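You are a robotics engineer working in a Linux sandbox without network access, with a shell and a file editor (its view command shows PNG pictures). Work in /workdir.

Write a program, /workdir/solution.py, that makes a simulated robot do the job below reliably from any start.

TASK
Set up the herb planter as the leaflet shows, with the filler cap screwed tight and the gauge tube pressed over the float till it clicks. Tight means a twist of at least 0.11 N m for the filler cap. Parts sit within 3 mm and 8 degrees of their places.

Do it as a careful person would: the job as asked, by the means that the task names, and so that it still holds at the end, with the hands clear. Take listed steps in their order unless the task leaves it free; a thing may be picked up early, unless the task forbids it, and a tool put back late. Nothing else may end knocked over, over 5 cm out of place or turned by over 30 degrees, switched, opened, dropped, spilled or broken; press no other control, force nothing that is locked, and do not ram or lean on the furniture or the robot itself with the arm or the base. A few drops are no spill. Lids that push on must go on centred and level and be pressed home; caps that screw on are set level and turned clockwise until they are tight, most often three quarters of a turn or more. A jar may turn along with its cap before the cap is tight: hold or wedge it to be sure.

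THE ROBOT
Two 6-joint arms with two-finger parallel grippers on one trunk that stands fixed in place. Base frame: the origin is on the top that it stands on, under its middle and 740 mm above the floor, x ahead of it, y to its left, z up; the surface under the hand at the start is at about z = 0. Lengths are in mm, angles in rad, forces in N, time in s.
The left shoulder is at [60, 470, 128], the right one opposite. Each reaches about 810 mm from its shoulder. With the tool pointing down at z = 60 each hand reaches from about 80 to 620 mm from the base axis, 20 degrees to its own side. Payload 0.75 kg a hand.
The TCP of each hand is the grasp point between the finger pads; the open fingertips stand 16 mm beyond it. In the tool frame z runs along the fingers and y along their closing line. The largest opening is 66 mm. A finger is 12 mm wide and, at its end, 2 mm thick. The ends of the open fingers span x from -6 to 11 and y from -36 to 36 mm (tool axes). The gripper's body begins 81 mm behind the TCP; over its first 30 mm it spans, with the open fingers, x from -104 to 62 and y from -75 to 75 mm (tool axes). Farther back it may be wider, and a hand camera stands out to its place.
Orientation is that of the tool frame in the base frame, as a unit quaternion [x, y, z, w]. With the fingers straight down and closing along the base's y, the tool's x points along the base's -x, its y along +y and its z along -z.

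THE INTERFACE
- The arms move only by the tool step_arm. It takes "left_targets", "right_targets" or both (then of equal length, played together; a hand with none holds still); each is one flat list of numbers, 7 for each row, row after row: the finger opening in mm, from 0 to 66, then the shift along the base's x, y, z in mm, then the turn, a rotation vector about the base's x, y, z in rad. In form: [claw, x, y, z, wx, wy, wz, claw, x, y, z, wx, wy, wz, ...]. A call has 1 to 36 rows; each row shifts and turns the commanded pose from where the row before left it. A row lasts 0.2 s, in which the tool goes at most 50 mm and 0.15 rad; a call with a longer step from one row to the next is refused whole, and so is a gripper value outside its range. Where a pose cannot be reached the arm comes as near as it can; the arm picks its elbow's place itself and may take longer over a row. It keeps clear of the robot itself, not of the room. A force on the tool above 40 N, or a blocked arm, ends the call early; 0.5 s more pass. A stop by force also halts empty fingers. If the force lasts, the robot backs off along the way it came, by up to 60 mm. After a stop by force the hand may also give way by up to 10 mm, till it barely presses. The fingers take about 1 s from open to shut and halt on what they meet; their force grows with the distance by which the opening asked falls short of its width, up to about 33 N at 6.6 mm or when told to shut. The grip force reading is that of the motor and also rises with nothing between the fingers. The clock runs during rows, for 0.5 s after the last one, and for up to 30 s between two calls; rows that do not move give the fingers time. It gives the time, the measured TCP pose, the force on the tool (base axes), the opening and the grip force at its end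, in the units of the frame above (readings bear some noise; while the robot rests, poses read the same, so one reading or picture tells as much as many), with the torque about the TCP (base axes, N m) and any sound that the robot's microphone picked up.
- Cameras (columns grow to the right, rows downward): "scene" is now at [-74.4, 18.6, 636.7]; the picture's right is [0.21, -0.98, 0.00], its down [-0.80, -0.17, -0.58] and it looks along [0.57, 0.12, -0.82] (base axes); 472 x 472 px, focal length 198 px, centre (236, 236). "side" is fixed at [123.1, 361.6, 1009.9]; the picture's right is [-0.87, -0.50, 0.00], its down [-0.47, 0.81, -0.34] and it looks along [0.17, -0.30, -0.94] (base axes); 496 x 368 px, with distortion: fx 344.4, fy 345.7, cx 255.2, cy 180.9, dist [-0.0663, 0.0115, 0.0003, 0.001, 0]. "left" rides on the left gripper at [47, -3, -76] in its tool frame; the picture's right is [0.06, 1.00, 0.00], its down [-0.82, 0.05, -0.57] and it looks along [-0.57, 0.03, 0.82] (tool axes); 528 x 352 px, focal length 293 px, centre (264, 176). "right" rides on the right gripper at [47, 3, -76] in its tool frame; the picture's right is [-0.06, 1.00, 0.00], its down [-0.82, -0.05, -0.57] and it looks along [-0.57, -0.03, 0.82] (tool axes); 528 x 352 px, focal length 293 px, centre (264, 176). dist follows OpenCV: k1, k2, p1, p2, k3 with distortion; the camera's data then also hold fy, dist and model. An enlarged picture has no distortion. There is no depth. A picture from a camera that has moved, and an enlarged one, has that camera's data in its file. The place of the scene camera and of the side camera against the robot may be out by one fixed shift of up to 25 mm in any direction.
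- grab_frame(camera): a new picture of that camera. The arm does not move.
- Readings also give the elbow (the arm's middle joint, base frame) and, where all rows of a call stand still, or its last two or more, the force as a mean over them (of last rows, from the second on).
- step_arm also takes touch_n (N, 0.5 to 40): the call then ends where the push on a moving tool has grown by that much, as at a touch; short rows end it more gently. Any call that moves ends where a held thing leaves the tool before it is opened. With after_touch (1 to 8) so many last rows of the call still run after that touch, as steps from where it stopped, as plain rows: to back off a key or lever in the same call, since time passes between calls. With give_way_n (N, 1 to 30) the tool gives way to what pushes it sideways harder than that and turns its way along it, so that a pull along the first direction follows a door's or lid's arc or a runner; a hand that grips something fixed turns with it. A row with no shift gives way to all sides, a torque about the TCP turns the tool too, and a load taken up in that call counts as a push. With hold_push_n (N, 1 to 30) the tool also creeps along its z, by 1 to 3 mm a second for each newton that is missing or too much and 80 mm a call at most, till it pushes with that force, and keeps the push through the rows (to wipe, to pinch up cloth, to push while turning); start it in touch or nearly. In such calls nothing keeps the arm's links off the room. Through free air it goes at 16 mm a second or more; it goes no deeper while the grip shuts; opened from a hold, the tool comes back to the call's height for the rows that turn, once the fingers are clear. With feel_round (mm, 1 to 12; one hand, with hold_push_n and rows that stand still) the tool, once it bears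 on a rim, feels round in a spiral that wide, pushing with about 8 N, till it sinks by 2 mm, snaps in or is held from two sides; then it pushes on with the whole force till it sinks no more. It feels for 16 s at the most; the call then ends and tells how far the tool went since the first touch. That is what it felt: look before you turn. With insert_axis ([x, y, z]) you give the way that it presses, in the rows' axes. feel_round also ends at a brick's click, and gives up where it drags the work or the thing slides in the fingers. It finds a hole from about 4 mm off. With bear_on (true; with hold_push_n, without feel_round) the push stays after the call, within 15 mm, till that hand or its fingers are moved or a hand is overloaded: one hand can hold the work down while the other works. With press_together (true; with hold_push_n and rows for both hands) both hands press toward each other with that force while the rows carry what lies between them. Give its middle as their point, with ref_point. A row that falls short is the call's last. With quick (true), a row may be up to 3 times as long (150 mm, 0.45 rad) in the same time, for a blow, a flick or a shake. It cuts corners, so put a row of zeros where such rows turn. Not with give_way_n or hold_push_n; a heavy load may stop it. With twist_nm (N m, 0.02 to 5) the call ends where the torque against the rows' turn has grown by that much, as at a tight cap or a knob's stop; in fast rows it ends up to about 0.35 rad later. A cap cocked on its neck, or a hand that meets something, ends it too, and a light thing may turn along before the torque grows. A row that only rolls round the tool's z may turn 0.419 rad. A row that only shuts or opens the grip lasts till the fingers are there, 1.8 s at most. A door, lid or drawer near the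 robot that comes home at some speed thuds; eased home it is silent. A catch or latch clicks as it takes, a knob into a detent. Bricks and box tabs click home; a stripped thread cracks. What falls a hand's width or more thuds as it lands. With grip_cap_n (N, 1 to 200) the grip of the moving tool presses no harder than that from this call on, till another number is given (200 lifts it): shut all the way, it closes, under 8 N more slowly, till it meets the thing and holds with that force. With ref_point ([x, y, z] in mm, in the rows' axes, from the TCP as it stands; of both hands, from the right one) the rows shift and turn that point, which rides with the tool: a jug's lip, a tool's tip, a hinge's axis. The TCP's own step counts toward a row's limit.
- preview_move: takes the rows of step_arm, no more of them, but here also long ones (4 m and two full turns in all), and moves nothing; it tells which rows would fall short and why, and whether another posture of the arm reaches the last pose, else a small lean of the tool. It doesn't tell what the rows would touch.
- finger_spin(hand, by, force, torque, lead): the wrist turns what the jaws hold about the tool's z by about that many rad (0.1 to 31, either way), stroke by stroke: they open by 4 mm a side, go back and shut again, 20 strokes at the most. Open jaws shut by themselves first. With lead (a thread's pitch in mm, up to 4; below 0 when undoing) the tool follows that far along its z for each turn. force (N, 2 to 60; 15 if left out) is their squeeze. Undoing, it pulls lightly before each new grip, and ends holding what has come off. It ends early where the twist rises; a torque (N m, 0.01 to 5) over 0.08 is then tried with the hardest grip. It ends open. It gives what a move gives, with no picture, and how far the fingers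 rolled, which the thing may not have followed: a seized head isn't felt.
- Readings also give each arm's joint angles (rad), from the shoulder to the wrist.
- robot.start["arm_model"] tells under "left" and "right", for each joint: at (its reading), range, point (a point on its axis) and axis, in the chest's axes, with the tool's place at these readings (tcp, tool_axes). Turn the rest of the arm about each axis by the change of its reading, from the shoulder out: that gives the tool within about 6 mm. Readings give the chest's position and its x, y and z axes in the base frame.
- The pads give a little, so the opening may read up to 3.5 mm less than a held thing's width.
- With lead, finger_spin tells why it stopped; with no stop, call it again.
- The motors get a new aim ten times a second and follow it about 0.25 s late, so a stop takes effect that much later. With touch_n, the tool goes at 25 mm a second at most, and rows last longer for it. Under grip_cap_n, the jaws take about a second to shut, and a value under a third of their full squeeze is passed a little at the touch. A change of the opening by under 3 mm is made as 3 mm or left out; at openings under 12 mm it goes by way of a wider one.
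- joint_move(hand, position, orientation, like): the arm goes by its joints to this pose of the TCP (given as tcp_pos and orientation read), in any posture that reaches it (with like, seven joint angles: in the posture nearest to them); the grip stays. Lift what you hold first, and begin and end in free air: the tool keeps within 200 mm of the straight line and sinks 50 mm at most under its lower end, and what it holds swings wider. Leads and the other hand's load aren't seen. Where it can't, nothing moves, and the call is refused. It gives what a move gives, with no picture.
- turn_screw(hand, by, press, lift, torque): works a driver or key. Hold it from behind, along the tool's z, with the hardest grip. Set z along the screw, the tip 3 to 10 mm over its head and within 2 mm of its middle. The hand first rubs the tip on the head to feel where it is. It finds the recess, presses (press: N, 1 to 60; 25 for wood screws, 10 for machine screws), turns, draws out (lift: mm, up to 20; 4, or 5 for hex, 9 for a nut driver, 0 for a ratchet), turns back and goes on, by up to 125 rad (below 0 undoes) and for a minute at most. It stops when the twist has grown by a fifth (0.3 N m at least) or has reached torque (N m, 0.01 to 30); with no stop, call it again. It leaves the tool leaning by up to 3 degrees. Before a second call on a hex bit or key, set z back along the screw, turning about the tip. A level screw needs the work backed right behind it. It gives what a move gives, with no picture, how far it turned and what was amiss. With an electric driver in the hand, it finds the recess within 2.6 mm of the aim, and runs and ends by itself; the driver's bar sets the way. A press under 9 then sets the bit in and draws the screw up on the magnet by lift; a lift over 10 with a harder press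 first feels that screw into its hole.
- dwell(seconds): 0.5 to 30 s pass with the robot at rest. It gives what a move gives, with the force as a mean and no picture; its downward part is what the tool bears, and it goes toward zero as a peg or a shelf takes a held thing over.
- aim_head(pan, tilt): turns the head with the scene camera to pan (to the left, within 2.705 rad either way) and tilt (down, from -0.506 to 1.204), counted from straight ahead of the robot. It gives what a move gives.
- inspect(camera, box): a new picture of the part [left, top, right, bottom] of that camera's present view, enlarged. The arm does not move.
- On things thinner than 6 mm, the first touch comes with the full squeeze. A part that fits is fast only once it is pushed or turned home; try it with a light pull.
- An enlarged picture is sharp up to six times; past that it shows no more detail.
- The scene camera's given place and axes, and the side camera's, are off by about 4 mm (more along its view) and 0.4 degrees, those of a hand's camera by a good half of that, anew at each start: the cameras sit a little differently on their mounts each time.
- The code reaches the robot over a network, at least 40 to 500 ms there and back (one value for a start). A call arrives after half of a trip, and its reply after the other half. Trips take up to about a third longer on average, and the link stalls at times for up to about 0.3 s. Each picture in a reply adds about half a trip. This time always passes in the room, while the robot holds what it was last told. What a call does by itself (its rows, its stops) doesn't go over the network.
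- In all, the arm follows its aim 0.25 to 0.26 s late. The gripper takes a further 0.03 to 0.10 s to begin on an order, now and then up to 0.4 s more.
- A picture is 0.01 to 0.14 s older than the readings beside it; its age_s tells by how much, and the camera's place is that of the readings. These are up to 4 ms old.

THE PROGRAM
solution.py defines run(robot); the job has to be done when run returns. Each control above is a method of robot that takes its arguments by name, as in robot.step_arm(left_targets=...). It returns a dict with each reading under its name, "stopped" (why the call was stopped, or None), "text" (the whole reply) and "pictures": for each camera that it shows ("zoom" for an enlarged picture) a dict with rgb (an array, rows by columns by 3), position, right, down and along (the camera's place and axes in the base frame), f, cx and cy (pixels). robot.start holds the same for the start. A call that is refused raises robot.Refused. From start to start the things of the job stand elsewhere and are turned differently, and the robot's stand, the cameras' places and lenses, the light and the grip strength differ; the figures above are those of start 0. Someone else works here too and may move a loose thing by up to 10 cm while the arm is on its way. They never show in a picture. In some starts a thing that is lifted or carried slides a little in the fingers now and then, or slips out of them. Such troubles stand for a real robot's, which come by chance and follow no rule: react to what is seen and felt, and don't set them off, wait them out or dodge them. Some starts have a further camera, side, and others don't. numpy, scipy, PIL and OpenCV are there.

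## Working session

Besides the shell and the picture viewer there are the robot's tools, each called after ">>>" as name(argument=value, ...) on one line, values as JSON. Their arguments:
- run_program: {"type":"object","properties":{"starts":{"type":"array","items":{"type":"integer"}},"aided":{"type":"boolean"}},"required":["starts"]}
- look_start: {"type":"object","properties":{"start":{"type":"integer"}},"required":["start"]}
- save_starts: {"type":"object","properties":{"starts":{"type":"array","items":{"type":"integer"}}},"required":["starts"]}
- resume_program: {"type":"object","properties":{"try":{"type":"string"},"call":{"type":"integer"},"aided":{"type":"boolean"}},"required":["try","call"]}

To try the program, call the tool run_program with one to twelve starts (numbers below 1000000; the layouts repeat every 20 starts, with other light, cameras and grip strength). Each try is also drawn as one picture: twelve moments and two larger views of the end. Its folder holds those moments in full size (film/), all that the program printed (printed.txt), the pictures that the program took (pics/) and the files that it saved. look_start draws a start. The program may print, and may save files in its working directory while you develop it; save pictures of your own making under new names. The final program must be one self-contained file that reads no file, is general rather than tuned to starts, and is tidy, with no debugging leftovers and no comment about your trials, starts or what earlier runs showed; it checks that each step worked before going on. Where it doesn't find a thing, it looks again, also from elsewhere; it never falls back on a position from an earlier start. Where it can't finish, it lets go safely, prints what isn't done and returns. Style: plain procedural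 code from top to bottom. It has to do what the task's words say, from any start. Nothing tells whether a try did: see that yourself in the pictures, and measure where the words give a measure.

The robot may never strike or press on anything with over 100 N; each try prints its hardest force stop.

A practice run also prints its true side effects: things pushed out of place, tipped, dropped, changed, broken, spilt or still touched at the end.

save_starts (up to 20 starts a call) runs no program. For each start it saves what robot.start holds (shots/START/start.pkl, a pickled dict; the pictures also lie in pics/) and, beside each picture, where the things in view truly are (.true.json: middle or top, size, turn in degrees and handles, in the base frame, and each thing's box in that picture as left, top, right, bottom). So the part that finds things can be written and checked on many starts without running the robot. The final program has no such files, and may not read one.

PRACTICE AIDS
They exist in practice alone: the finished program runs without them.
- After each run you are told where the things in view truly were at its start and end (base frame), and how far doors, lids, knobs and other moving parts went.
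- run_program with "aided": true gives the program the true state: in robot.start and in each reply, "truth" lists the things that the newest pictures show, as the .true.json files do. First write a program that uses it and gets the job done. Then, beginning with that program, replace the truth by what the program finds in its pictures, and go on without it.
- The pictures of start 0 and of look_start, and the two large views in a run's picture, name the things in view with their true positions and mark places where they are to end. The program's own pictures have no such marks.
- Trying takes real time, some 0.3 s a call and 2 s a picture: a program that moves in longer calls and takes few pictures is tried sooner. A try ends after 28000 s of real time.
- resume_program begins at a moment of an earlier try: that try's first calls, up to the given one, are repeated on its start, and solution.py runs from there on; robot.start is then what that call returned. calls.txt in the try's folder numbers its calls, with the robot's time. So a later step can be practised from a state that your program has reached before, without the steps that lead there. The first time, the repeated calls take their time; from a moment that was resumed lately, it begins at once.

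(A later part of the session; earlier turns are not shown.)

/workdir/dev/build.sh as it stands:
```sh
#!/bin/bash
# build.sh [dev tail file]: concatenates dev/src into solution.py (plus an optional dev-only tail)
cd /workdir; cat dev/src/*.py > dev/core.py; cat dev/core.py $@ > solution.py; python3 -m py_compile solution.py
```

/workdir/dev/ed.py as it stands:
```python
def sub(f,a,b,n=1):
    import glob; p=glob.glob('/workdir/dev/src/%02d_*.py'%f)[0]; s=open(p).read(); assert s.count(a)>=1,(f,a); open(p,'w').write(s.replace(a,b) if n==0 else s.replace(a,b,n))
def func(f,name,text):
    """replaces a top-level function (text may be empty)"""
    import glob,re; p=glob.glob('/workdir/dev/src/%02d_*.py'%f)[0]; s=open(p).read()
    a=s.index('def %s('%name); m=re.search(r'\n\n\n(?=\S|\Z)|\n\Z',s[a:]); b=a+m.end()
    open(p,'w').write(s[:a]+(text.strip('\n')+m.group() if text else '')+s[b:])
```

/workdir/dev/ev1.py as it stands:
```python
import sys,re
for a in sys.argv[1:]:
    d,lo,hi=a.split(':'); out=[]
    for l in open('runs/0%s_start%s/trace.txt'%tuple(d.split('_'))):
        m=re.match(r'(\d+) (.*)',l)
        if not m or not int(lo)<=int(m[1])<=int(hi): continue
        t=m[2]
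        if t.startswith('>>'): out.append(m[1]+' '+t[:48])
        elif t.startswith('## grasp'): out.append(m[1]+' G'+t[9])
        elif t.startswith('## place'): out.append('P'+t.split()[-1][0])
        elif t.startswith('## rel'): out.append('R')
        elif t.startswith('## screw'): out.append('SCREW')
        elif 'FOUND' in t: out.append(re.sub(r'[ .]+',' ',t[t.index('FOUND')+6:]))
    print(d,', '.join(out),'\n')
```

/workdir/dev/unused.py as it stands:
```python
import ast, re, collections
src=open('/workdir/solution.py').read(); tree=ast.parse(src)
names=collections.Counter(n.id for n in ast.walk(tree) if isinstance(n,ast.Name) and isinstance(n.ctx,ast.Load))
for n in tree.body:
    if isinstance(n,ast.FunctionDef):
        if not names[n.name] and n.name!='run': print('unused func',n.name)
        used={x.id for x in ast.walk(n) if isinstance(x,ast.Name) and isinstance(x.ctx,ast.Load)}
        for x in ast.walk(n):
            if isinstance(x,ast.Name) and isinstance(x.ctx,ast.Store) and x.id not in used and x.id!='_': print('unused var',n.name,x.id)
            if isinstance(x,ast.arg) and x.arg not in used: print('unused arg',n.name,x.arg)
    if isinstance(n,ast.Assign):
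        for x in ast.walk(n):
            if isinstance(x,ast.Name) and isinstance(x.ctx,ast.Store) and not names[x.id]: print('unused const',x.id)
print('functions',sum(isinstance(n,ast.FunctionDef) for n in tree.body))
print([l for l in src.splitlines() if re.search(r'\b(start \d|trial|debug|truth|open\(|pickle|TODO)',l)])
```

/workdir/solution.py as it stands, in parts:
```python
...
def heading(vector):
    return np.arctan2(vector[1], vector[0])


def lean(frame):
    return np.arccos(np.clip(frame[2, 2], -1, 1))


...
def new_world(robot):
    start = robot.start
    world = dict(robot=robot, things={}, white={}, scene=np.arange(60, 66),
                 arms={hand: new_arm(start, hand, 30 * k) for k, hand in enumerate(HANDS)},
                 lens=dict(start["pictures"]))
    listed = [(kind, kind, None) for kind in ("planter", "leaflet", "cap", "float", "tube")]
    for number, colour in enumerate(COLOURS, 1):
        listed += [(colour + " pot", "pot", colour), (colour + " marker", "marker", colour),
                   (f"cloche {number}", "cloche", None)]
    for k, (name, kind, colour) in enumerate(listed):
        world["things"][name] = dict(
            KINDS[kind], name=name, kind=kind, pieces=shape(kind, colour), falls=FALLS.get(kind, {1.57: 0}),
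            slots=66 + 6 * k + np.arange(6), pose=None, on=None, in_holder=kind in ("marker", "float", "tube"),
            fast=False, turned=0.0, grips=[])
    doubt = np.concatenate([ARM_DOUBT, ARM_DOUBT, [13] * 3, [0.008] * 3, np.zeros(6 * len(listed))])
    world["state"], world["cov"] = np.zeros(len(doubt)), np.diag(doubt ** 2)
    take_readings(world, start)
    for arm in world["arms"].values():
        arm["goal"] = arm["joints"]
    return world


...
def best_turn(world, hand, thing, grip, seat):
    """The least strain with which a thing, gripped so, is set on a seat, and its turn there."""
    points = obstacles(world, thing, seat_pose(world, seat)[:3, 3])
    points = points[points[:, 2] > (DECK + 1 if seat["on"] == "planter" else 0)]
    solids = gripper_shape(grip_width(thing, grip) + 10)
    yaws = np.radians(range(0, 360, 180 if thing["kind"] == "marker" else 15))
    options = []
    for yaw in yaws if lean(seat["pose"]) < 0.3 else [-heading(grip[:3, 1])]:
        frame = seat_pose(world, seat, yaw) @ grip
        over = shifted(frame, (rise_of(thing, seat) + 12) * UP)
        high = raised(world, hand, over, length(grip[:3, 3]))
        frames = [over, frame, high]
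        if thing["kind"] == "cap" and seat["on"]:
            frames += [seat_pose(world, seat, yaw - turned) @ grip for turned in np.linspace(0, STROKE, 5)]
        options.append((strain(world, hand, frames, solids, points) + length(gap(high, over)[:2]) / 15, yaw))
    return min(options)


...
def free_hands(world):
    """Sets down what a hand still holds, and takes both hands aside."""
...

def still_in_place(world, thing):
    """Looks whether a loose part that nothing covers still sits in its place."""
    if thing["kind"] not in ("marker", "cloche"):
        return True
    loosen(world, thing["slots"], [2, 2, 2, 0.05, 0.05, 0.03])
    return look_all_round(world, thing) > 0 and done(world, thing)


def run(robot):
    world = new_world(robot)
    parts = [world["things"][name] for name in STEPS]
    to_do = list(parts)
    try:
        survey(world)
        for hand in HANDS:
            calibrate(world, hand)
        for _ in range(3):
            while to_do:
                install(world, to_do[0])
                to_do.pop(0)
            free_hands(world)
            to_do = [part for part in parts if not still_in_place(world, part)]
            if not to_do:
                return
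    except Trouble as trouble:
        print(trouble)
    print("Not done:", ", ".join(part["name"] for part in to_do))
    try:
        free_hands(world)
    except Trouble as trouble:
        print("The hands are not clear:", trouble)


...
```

>>> run_program(starts=[257,258,259,260,261,262], aided=true)

```text
start 257: the program ran to its end; ended at 3214 s after 1334 calls; force stops 0; side effects: none; picture: runs/036_start257/film.png
truly, at the start (base frame, mm): herb planter middle [378.0, 80.0, 35.0], turned -102.0 degrees; orange basil pot middle [324.0, 370.0, 35.0], turned -87.0 degrees; orange basil marker middle [234.0, 460.0, 45.0], turned -87.0 degrees; small cloche middle [400.0, -158.0, 37.0], turned -89.0 degrees; blue parsley pot middle [239.0, 365.0, 35.0], turned -87.0 degrees; blue parsley marker middle [403.0, 470.0, 45.0], turned -87.0 degrees; small cloche middle [315.0, -159.0, 37.0], turned -89.0 degrees; yellow chives pot middle [409.0, 375.0, 35.0], turned -87.0 degrees; yellow chives marker middle [319.0, 465.0, 45.0], turned -87.0 degrees; small cloche middle [230.0, -161.0, 37.0], turned -89.0 degrees; red-tipped float middle [317.0, -254.0, 35.0], turned -89.0 degrees; gauge tube middle [402.0, -253.0, 38.0], turned -89.0 degrees; filler cap middle [232.0, -256.0, 13.0], turned -89.0 degrees; grey parts tray middle [316.0, -199.0, 8.0], turned -89.0 degrees; grey parts tray middle [322.0, 410.0, 10.0], turned -87.0 degrees
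truly, at the end (base frame, mm): herb planter middle [371.0, 82.0, 35.0], turned -105.0 degrees; orange basil pot middle [382.0, 188.0, 52.0], turned -116.0 degrees; orange basil marker middle [233.0, 460.0, 45.0], turned -87.0 degrees; small cloche middle [382.0, 187.0, 88.0], turned 80.0 degrees; blue parsley pot middle [365.0, 120.0, 52.0], turned -93.0 degrees; blue parsley marker middle [416.0, 107.0, 96.0], turned -104.0 degrees; small cloche middle [346.0, 52.0, 88.0], turned 126.0 degrees; yellow chives pot middle [346.0, 52.0, 52.0], turned 19.0 degrees; yellow chives marker middle [318.0, 465.0, 45.0], turned -87.0 degrees; small cloche middle [365.0, 120.0, 88.0], turned -85.0 degrees; red-tipped float middle [371.0, -32.0, 74.0], turned 51.0 degrees; gauge tube middle [371.0, -31.0, 89.0], turned -18.0 degrees; filler cap middle [318.0, -17.0, 65.0], turned 124.0 degrees; grey parts tray middle [322.0, 410.0, 10.0], turned -87.0 degrees; grey parts tray middle [315.0, -199.0, 8.0], turned -89.0 degrees
cap 61: 0(1) -> 0; 143: 180(178) -> 0; 340

start 258: the program ran to its end; ended at 3584 s after 1706 calls; force stops 2, the hardest at 45 N; side effects: none; picture: runs/036_start258/film.png
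truly, at the start (base frame, mm): herb planter middle [332.0, -4.0, 35.0], turned -97.0 degrees; orange basil pot middle [321.0, 268.0, 35.0], turned -87.0 degrees; orange basil marker middle [232.0, 358.0, 45.0], turned -87.0 degrees; small cloche middle [414.0, -286.0, 37.0], turned -97.0 degrees; blue parsley pot middle [236.0, 263.0, 35.0], turned -87.0 degrees; blue parsley marker middle [401.0, 367.0, 45.0], turned -87.0 degrees; small cloche middle [330.0, -276.0, 37.0], turned -97.0 degrees; yellow chives pot middle [406.0, 272.0, 35.0], turned -87.0 degrees; yellow chives marker middle [316.0, 363.0, 45.0], turned -87.0 degrees; small cloche middle [245.0, -265.0, 37.0], turned -97.0 degrees; red-tipped float middle [318.0, -370.0, 35.0], turned -97.0 degrees; gauge tube middle [402.0, -380.0, 38.0], turned -97.0 degrees; filler cap middle [234.0, -359.0, 13.0], turned -97.0 degrees; grey parts tray middle [319.0, 308.0, 10.0], turned -87.0 degrees; grey parts tray middle [325.0, -315.0, 8.0], turned -97.0 degrees
truly, at the end (base frame, mm): herb planter middle [324.0, -1.0, 35.0], turned -100.0 degrees; orange basil pot middle [327.0, 106.0, 52.0], turned -45.0 degrees; orange basil marker middle [231.0, 358.0, 45.0], turned -87.0 degrees; small cloche middle [313.0, 36.0, 88.0], turned 42.0 degrees; blue parsley pot middle [314.0, 36.0, 52.0], turned 72.0 degrees; blue parsley marker middle [366.0, 27.0, 96.0], turned -100.0 degrees; small cloche middle [327.0, 106.0, 88.0], turned -50.0 degrees; yellow chives pot middle [301.0, -33.0, 52.0], turned -91.0 degrees; yellow chives marker middle [316.0, 363.0, 45.0], turned -87.0 degrees; small cloche middle [302.0, -32.0, 88.0], turned -68.0 degrees; red-tipped float middle [333.0, -114.0, 74.0], turned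 37.0 degrees; gauge tube middle [333.0, -114.0, 89.0], turned 65.0 degrees; filler cap middle [279.0, -104.0, 65.0], turned -106.0 degrees; grey parts tray middle [319.0, 308.0, 10.0], turned -87.0 degrees; grey parts tray middle [324.0, -315.0, 8.0], turned -97.0 degrees
cap 55: 0(1) -> 0; 125: 90(90) -> 0; 373

start 259: the program ran to its end; ended at 3781 s after 1730 calls; force stops 1, the hardest at 49 N; side effects: none; picture: runs/036_start259/film.png
truly, at the start (base frame, mm): herb planter middle [426.0, 94.0, 35.0], turned 80.0 degrees; orange basil pot middle [363.0, 372.0, 35.0], turned -95.0 degrees; orange basil marker middle [286.0, 473.0, 45.0], turned -95.0 degrees; small cloche middle [451.0, -156.0, 37.0], turned -91.0 degrees; blue parsley pot middle [278.0, 379.0, 35.0], turned -95.0 degrees; blue parsley marker middle [455.0, 459.0, 45.0], turned -95.0 degrees; small cloche middle [366.0, -154.0, 37.0], turned -91.0 degrees; yellow chives pot middle [447.0, 364.0, 35.0], turned -95.0 degrees; yellow chives marker middle [371.0, 466.0, 45.0], turned -95.0 degrees; small cloche middle [281.0, -153.0, 37.0], turned -91.0 degrees; red-tipped float middle [365.0, -249.0, 35.0], turned -91.0 degrees; gauge tube middle [450.0, -251.0, 38.0], turned -91.0 degrees; filler cap middle [280.0, -248.0, 13.0], turned -91.0 degrees; grey parts tray middle [366.0, -194.0, 8.0], turned -91.0 degrees; grey parts tray middle [366.0, 411.0, 10.0], turned -95.0 degrees
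truly, at the end (base frame, mm): herb planter middle [423.0, 96.0, 35.0], turned 81.0 degrees; orange basil pot middle [424.0, -11.0, 52.0], turned -73.0 degrees; orange basil marker middle [286.0, 473.0, 45.0], turned -95.0 degrees; small cloche middle [425.0, -11.0, 88.0], turned -49.0 degrees; blue parsley pot middle [433.0, 59.0, 52.0], turned -143.0 degrees; blue parsley marker middle [382.0, 67.0, 96.0], turned 83.0 degrees; small cloche middle [340.0, 143.0, 27.0], turned -162.0 degrees; yellow chives pot middle [443.0, 128.0, 52.0], turned 157.0 degrees; yellow chives marker middle [370.0, 466.0, 45.0], turned -95.0 degrees; small cloche middle [443.0, 128.0, 88.0], turned -177.0 degrees; red-tipped float middle [410.0, 209.0, 74.0], turned -93.0 degrees; gauge tube middle [411.0, 209.0, 89.0], turned 8.0 degrees; filler cap middle [465.0, 201.0, 65.0], turned 24.0 degrees; grey parts tray middle [366.0, 411.0, 10.0], turned -95.0 degrees; grey parts tray middle [366.0, -195.0, 8.0], turned -91.0 degrees
cap 120: 180(179) -> 0; 333: 180(179) -> 0; 511
GIVE UP cloche 2

start 260: the program ran to its end; ended at 2604 s after 1342 calls; force stops 0; side effects: none; picture: runs/036_start260/film.png
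truly, at the start (base frame, mm): herb planter middle [397.0, 97.0, 35.0], turned 109.0 degrees; orange basil pot middle [358.0, 384.0, 35.0], turned -90.0 degrees; orange basil marker middle [272.0, 478.0, 45.0], turned -90.0 degrees; small cloche middle [464.0, -182.0, 37.0], turned -98.0 degrees; blue parsley pot middle [273.0, 383.0, 35.0], turned -90.0 degrees; blue parsley marker middle [442.0, 480.0, 45.0], turned -90.0 degrees; small cloche middle [380.0, -169.0, 37.0], turned -98.0 degrees; yellow chives pot middle [443.0, 385.0, 35.0], turned -90.0 degrees; yellow chives marker middle [357.0, 479.0, 45.0], turned -90.0 degrees; small cloche middle [296.0, -157.0, 37.0], turned -98.0 degrees; red-tipped float middle [366.0, -263.0, 35.0], turned -98.0 degrees; gauge tube middle [450.0, -276.0, 38.0], turned -98.0 degrees; filler cap middle [282.0, -251.0, 13.0], turned -98.0 degrees; grey parts tray middle [374.0, -209.0, 8.0], turned -98.0 degrees; planter leaflet middle [629.0, 114.0, 133.0], turned -90.0 degrees; grey parts tray middle [358.0, 424.0, 10.0], turned -90.0 degrees
truly, at the end (base frame, mm): herb planter middle [397.0, 97.0, 35.0], turned 109.0 degrees; orange basil pot middle [446.0, 4.0, 52.0], turned -175.0 degrees; orange basil marker middle [272.0, 478.0, 45.0], turned -90.0 degrees; small cloche middle [401.0, 136.0, 88.0], turned -64.0 degrees; blue parsley pot middle [423.0, 69.0, 52.0], turned -162.0 degrees; blue parsley marker middle [374.0, 52.0, 96.0], turned 110.0 degrees; small cloche middle [423.0, 69.0, 88.0], turned 176.0 degrees; yellow chives pot middle [401.0, 135.0, 52.0], turned -102.0 degrees; yellow chives marker middle [360.0, 482.0, 45.0], turned -89.0 degrees; small cloche middle [447.0, 4.0, 88.0], turned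 -143.0 degrees; red-tipped float middle [333.0, 192.0, 74.0], turned -31.0 degrees; gauge tube middle [333.0, 192.0, 89.0], turned -175.0 degrees; filler cap middle [385.0, 210.0, 65.0], turned 112.0 degrees; grey parts tray middle [357.0, 424.0, 10.0], turned -89.0 degrees; grey parts tray middle [374.0, -209.0, 8.0], turned -98.0 degrees
cap 117: 180(179) -> 0; 278: 180(179) -> 0; 437

start 261: the program ran to its end; ended at 5322 s after 1706 calls; force stops 0; side effects: none; picture: runs/036_start261/film.png
truly, at the start (base frame, mm): herb planter middle [370.0, 114.0, 35.0], turned -96.0 degrees; orange basil pot middle [368.0, 365.0, 35.0], turned -84.0 degrees; orange basil marker middle [273.0, 450.0, 45.0], turned -84.0 degrees; small cloche middle [458.0, -167.0, 37.0], turned -94.0 degrees; blue parsley pot middle [284.0, 356.0, 35.0], turned -84.0 degrees; blue parsley marker middle [442.0, 469.0, 45.0], turned -84.0 degrees; small cloche middle [373.0, -161.0, 37.0], turned -94.0 degrees; yellow chives pot middle [453.0, 374.0, 35.0], turned -84.0 degrees; yellow chives marker middle [358.0, 460.0, 45.0], turned -84.0 degrees; small cloche middle [289.0, -155.0, 37.0], turned -94.0 degrees; red-tipped float middle [367.0, -256.0, 35.0], turned -94.0 degrees; gauge tube middle [452.0, -261.0, 38.0], turned -94.0 degrees; filler cap middle [282.0, -250.0, 13.0], turned -94.0 degrees; grey parts tray middle [371.0, -201.0, 8.0], turned -94.0 degrees; grey parts tray middle [364.0, 405.0, 10.0], turned -84.0 degrees
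truly, at the end (base frame, mm): herb planter middle [363.0, 116.0, 35.0], turned -98.0 degrees; orange basil pot middle [408.0, 369.0, 28.0], turned -1.0 degrees; orange basil marker middle [272.0, 450.0, 45.0], turned -83.0 degrees; small cloche middle [283.0, 181.0, 28.0], turned -119.0 degrees; blue parsley pot middle [352.0, 153.0, 52.0], turned -129.0 degrees; blue parsley marker middle [405.0, 145.0, 96.0], turned 82.0 degrees; small cloche middle [41.0, -84.0, 27.0], turned 172.0 degrees; yellow chives pot middle [342.0, 84.0, 52.0], turned -128.0 degrees; yellow chives marker middle [356.0, 459.0, 45.0], turned -83.0 degrees; small cloche middle [352.0, 153.0, 88.0], turned -50.0 degrees; red-tipped float middle [376.0, 3.0, 74.0], turned -51.0 degrees; gauge tube middle [376.0, 3.0, 89.0], turned -82.0 degrees; filler cap middle [322.0, 11.0, 65.0], turned -56.0 degrees; grey parts tray middle [380.0, -200.0, 8.0], turned -95.0 degrees; grey parts tray middle [363.0, 405.0, 10.0], turned -83.0 degrees
cap 120: 180(177) -> 0; 307: 180(177) -> 0; 489
GIVE UP orange pot
GIVE UP cloche 1
GIVE UP cloche 3

start 262: the program ran to its end; ended at 10111 s after 2384 calls; force stops 0; side effects: none; picture: runs/036_start262/film.png
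truly, at the start (base frame, mm): herb planter middle [363.0, 149.0, 35.0], turned 163.0 degrees; orange basil pot middle [364.0, 344.0, 35.0], turned -93.0 degrees; orange basil marker middle [284.0, 444.0, 45.0], turned -93.0 degrees; small cloche middle [467.0, -176.0, 37.0], turned -91.0 degrees; blue parsley pot middle [279.0, 349.0, 35.0], turned -93.0 degrees; blue parsley marker middle [453.0, 435.0, 45.0], turned -93.0 degrees; small cloche middle [382.0, -174.0, 37.0], turned -91.0 degrees; yellow chives pot middle [448.0, 340.0, 35.0], turned -93.0 degrees; yellow chives marker middle [369.0, 439.0, 45.0], turned -93.0 degrees; small cloche middle [297.0, -172.0, 37.0], turned -91.0 degrees; red-tipped float middle [380.0, -269.0, 35.0], turned -91.0 degrees; gauge tube middle [465.0, -271.0, 38.0], turned -91.0 degrees; filler cap middle [295.0, -267.0, 13.0], turned -91.0 degrees; grey parts tray middle [381.0, -214.0, 8.0], turned -91.0 degrees; planter leaflet middle [630.0, 100.0, 133.0], turned -90.0 degrees; grey parts tray middle [366.0, 384.0, 10.0], turned -93.0 degrees
truly, at the end (base frame, mm): herb planter middle [364.0, 156.0, 35.0], turned 161.0 degrees; orange basil pot middle [468.0, 138.0, 52.0], turned 145.0 degrees; orange basil marker middle [283.0, 444.0, 45.0], turned -93.0 degrees; small cloche middle [403.0, 160.0, 88.0], turned 140.0 degrees; blue parsley pot middle [403.0, 160.0, 52.0], turned -143.0 degrees; blue parsley marker middle [385.0, 110.0, 96.0], turned -19.0 degrees; small cloche middle [340.0, 185.0, 88.0], turned -178.0 degrees; yellow chives pot middle [636.0, 325.0, 23.0], turned 101.0 degrees; yellow chives marker middle [368.0, 439.0, 45.0], turned -93.0 degrees; small cloche middle [306.0, 71.0, 26.0],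 turned -168.0 degrees; red-tipped float middle [251.0, 165.0, 74.0], turned -84.0 degrees; gauge tube middle [250.0, 164.0, 89.0], turned -51.0 degrees; filler cap middle [268.0, 216.0, 65.0], turned 32.0 degrees; grey parts tray middle [382.0, -214.0, 8.0], turned -91.0 degrees; grey parts tray middle [365.0, 384.0, 10.0], turned -93.0 degrees
cap 123: 180(179) -> 0; 296: 180(180) -> 0; 451
GIVE UP yellow pot
GIVE UP cloche 1
```

```bash
cd /workdir; rm -rf dev/src_v25; cp -r dev/src dev/src_v25; for s in 257 258 259 260 261 262; do echo "== $s"; grep ">>" runs/036_start$s/trace.txt | grep -v "DROP\|dropped\|TEST\|>> cap [0-9]" | sed 's/^\([0-9]*\) >> /\1 /' | cut -c1-95 | uniq -c -f1 | sed 's/^ *//' ; done
```

```text
== 257
1 665 blue marker: the blue marker is not to be seen
1 770 cloche 1: it did not stay where it was set
2 987 cloche 3: it did not stay where it was set
== 258
1 138 cap: stopped in row 5 (right hand): the held thing left the tool; the commanded pose is now
1 167 cap: stopped in row 6 (left hand): the held thing left the tool; the commanded pose is now 
1 219 cap: it is not where it was
6 699 blue marker: it is not where it was
1 913 blue marker: stopped in row 4 (left hand): the force on the tool passed its limit at 44 N (
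1 983 blue marker: stopped in row 3 (left hand): the force on the tool passed its limit at 45 N (
1 1263 cloche 2: it did not stay where it was set
1 1359 cloche 3: stopped in row 6 (right hand): the held thing left the tool; the commanded pose 
1 1543 tube: it is not where it was
== 259
2 123 cap: it is not where it was
1 846 blue marker: stopped in row 4 (left hand): the force on the tool passed its limit at 49 N (
11 1031 cloche 2: it is not where it was
1 1251 GIVE UP cloche 2
1 1293 cloche 3: stopped in row 7 (left hand): the held thing left the tool; the commanded pose i
1 1370 cloche 3: it did not stay where it was set
1 1611 tube: stopped in row 7 (left hand): the held thing left the tool; the commanded pose is no
== 260
1 561 blue pot: it did not stay where it was set
3 735 blue marker: it is not where it was
1 1157 float: stopped in row 8 (right hand): the held thing left the tool; the commanded pose is 
== 261
11 518 orange pot: no grip brings it to its place
1 620 GIVE UP orange pot
2 876 cloche 1: it is not where it was
1 918 cloche 1: no grip brings it to its place
1 937 cloche 1: it is not where it was
1 957 cloche 1: no grip brings it to its place
2 976 cloche 1: it is not where it was
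1 1017 cloche 1: no grip brings it to its place
3 1036 cloche 1: it is not where it was
1 1080 GIVE UP cloche 1
11 1226 cloche 3: no grip brings it to its place
1 1432 GIVE UP cloche 3
== 262
11 665 yellow pot: the yellow pot is not to be seen
1 1147 GIVE UP yellow pot
1 1252 cloche 1: it is not where it was
10 1310 cloche 1: the cloche 1 is not to be seen
1 1801 GIVE UP cloche 1
1 1892 cloche 2: it did not stay where it was set
1 2036 cloche 3: it did not stay where it was set
```

```bash
cd /workdir && python3 dev/ev1.py 36_258:670:1060 36_259:790:900; awk '$1>=898 && $1<=913' runs/036_start258/trace.txt | cut -c1-150; echo; awk '$1>=828 && $1<=846' runs/036_start259/trace.txt | cut -c1-150
```

```text
36_258 [372 325 12 ] l76, 696 Gl, 699 >> blue marker: it is not where it was, [368 324 17 ] l68, 724 Gl, 727 >> blue marker: it is not where it was, [366 323 20 ] l65, 754 Gl, 757 >> blue marker: it is not where it was, [366 323 21 ] l64, 786 Gl, 789 >> blue marker: it is not where it was, [365 322 21 ] l64, 818 Gl, 821 >> blue marker: it is not where it was, [369 325 16 ] l68, 848 Gl, 851 >> blue marker: it is not where it was, [367 324 18 ] l78, 866 Gl, PN, 913 >> blue marker: stopped in row 4 (left hand): th, [174 35 14 ] l78, 936 Gl, PN, 983 >> blue marker: stopped in row 3 (left hand): th, PN, R, [402 368 44 ] l0, 1019 Gl, Pp, R, 1052 Gr 

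36_259 [445 303 18 ] l90, 809 Gl, PN, 846 >> blue marker: stopped in row 4 (left hand): th, [168 36 13 ] l77, 869 Gr, Pp 

900 l: blueM 0.87 s14 1.5 z16.4 l89.9 err(1 -0 -3) t90 |
902 r: blueM 0.92 s38/0.93 s2 7.0 z16.1 l89.9 err(1 2 -3) t90 |
903 l: blueM 0.78 s2 3.2 z18.0 l90.2 err(1 -0 -1) t90 |
903 == blue marker left OUT beside 4.0 above 15.2 lean 90.2
904 s: NO blueM  0.0 |
905 r: blueM 0.94 s0 0.3 z17.8 l90.1 err(1 1 -1) t90 |
905 == blue marker left OUT beside 3.8 above 14.9 lean 90.1
912 l: blueM 0.83 s12 1.9 z16.4 l89.8 err(1 0 -2) t90 |
913 !!   stopped in row 4 (left hand): the force on the tool passed its limit a
913 >> blue marker: stopped in row 4 (left hand): the force on the tool passed its limit at 44 N (the readings are from after the stop); the commanded

828 l: blueM 0.89 s3 0.2 z20.6 l90.5 err(-3 -1 1) t90 |
833 l: blueM 0.91 s4 0.1 z18.8 l89.1 err(-3 -2 0) t90 |
835 r: blueM 0.91 s22 5.7 z20.4 l90.1 err(-3 -1 1) t90 |
836 l: blueM 0.92 s33/0.94 s4 4.1 z24.0 l91.5 err(-4 -2 4) t90 |
836 == blue marker left OUT beside 7.1 above 21.1 lean 91.5
837 s: NO blueM  0.0 |
838 r: blueM 0.87 s5 3.1 z21.5 l90.2 err(-2 -2 2) t90 |
838 == blue marker left OUT beside 7.6 above 18.7 lean 90.2
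845 l: blueM 0.88 s10 1.3 z16.6 l89.6 err(-3 -3 -2) t90 |
846 !!   stopped in row 4 (left hand): the force on the tool passed its limit a
846 >> blue marker: stopped in row 4 (left hand): the force on the tool passed its limit at 49 N (the readings are from after the stop); the commanded
```

```bash
cd /workdir && python3 - <<'E'
import sys; sys.path.insert(0,'/workdir/dev')
from ed import *
sub(7,'''    for yaw in yaws if lean(seat["pose"]) < 0.3 else [-heading(grip[:3, 1])]:''','''    for yaw in yaws if thing["kind"] == "marker" or lean(seat["pose"]) < 0.3 else [-heading(grip[:3, 1])]:''')
sub(3,'''fast=False, turned=0.0, grips=[])''','''fast=False, put_off=False, turned=0.0, grips=[])''')
sub(8,'''def still_in_place(''','''def install_next(world, to_do):
    """Installs the first part of the list. One that fails gets another turn after the other parts
    of the same step of the leaflet, which may have stood in the way."""
    part = to_do[0]
    alike = sum(other["kind"] == part["kind"] for other in to_do)
    try:
        install(world, part)
    except Trouble:
        if alike == 1 or part["put_off"]:
            raise
        free_hands(world)
        part["put_off"] = True
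        to_do.insert(alike, part)
    to_do.pop(0)


def still_in_place(''')
sub(8,'''                install(world, to_do[0])
                to_do.pop(0)
''','''                install_next(world, to_do)
''')
E
dev/build.sh; python3 dev/unused.py; wc -l solution.py; awk 'length>120' solution.py | wc -l
python3 - <<'E'
# order logic, with the robot's steps mocked
for fails in ({}, {"orange pot":1}, {"blue pot":9}, {"cap":9}, {"cloche 1":1,"cloche 3":1}):
    ns={}; exec(open('/workdir/solution.py').read(),ns); order=[]
    W=dict(things={n:dict(name=n,kind=[k for k in ns['KINDS'] if k in n.split()][0],put_off=False) for n in ns['STEPS']})
    def install(w,t):
        if fails.get(t['name'],0): fails[t['name']]-=1; order.append('x'); raise ns['Trouble']('no '+t['name'])
        order.append(t['name'])
    ns.update(new_world=lambda r:W,survey=lambda w:0,calibrate=lambda w,h:0,free_hands=lambda w:0,still_in_place=lambda w,t:True,install=install)
    ns['run'](None); print(', '.join(order))
E
cp solution.py dev/solution_v26.py; rm -rf dev/src_v26; cp -r dev/src dev/src_v26
```

```text
functions 123
[]
1548 solution.py
0
cap, orange pot, blue pot, yellow pot, orange marker, blue marker, yellow marker, cloche 1, cloche 2, cloche 3, float, tube
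cap, x, blue pot, yellow pot, orange pot, orange marker, blue marker, yellow marker, cloche 1, cloche 2, cloche 3, float, tube
no blue pot
Not done: blue pot, orange marker, blue marker, yellow marker, cloche 1, cloche 2, cloche 3, float, tube
cap, orange pot, x, yellow pot, x
no cap
Not done: cap, orange pot, blue pot, yellow pot, orange marker, blue marker, yellow marker, cloche 1, cloche 2, cloche 3, float, tube
x
cap, orange pot, blue pot, yellow pot, orange marker, blue marker, yellow marker, x, cloche 2, x, cloche 1, cloche 3, float, tube
```

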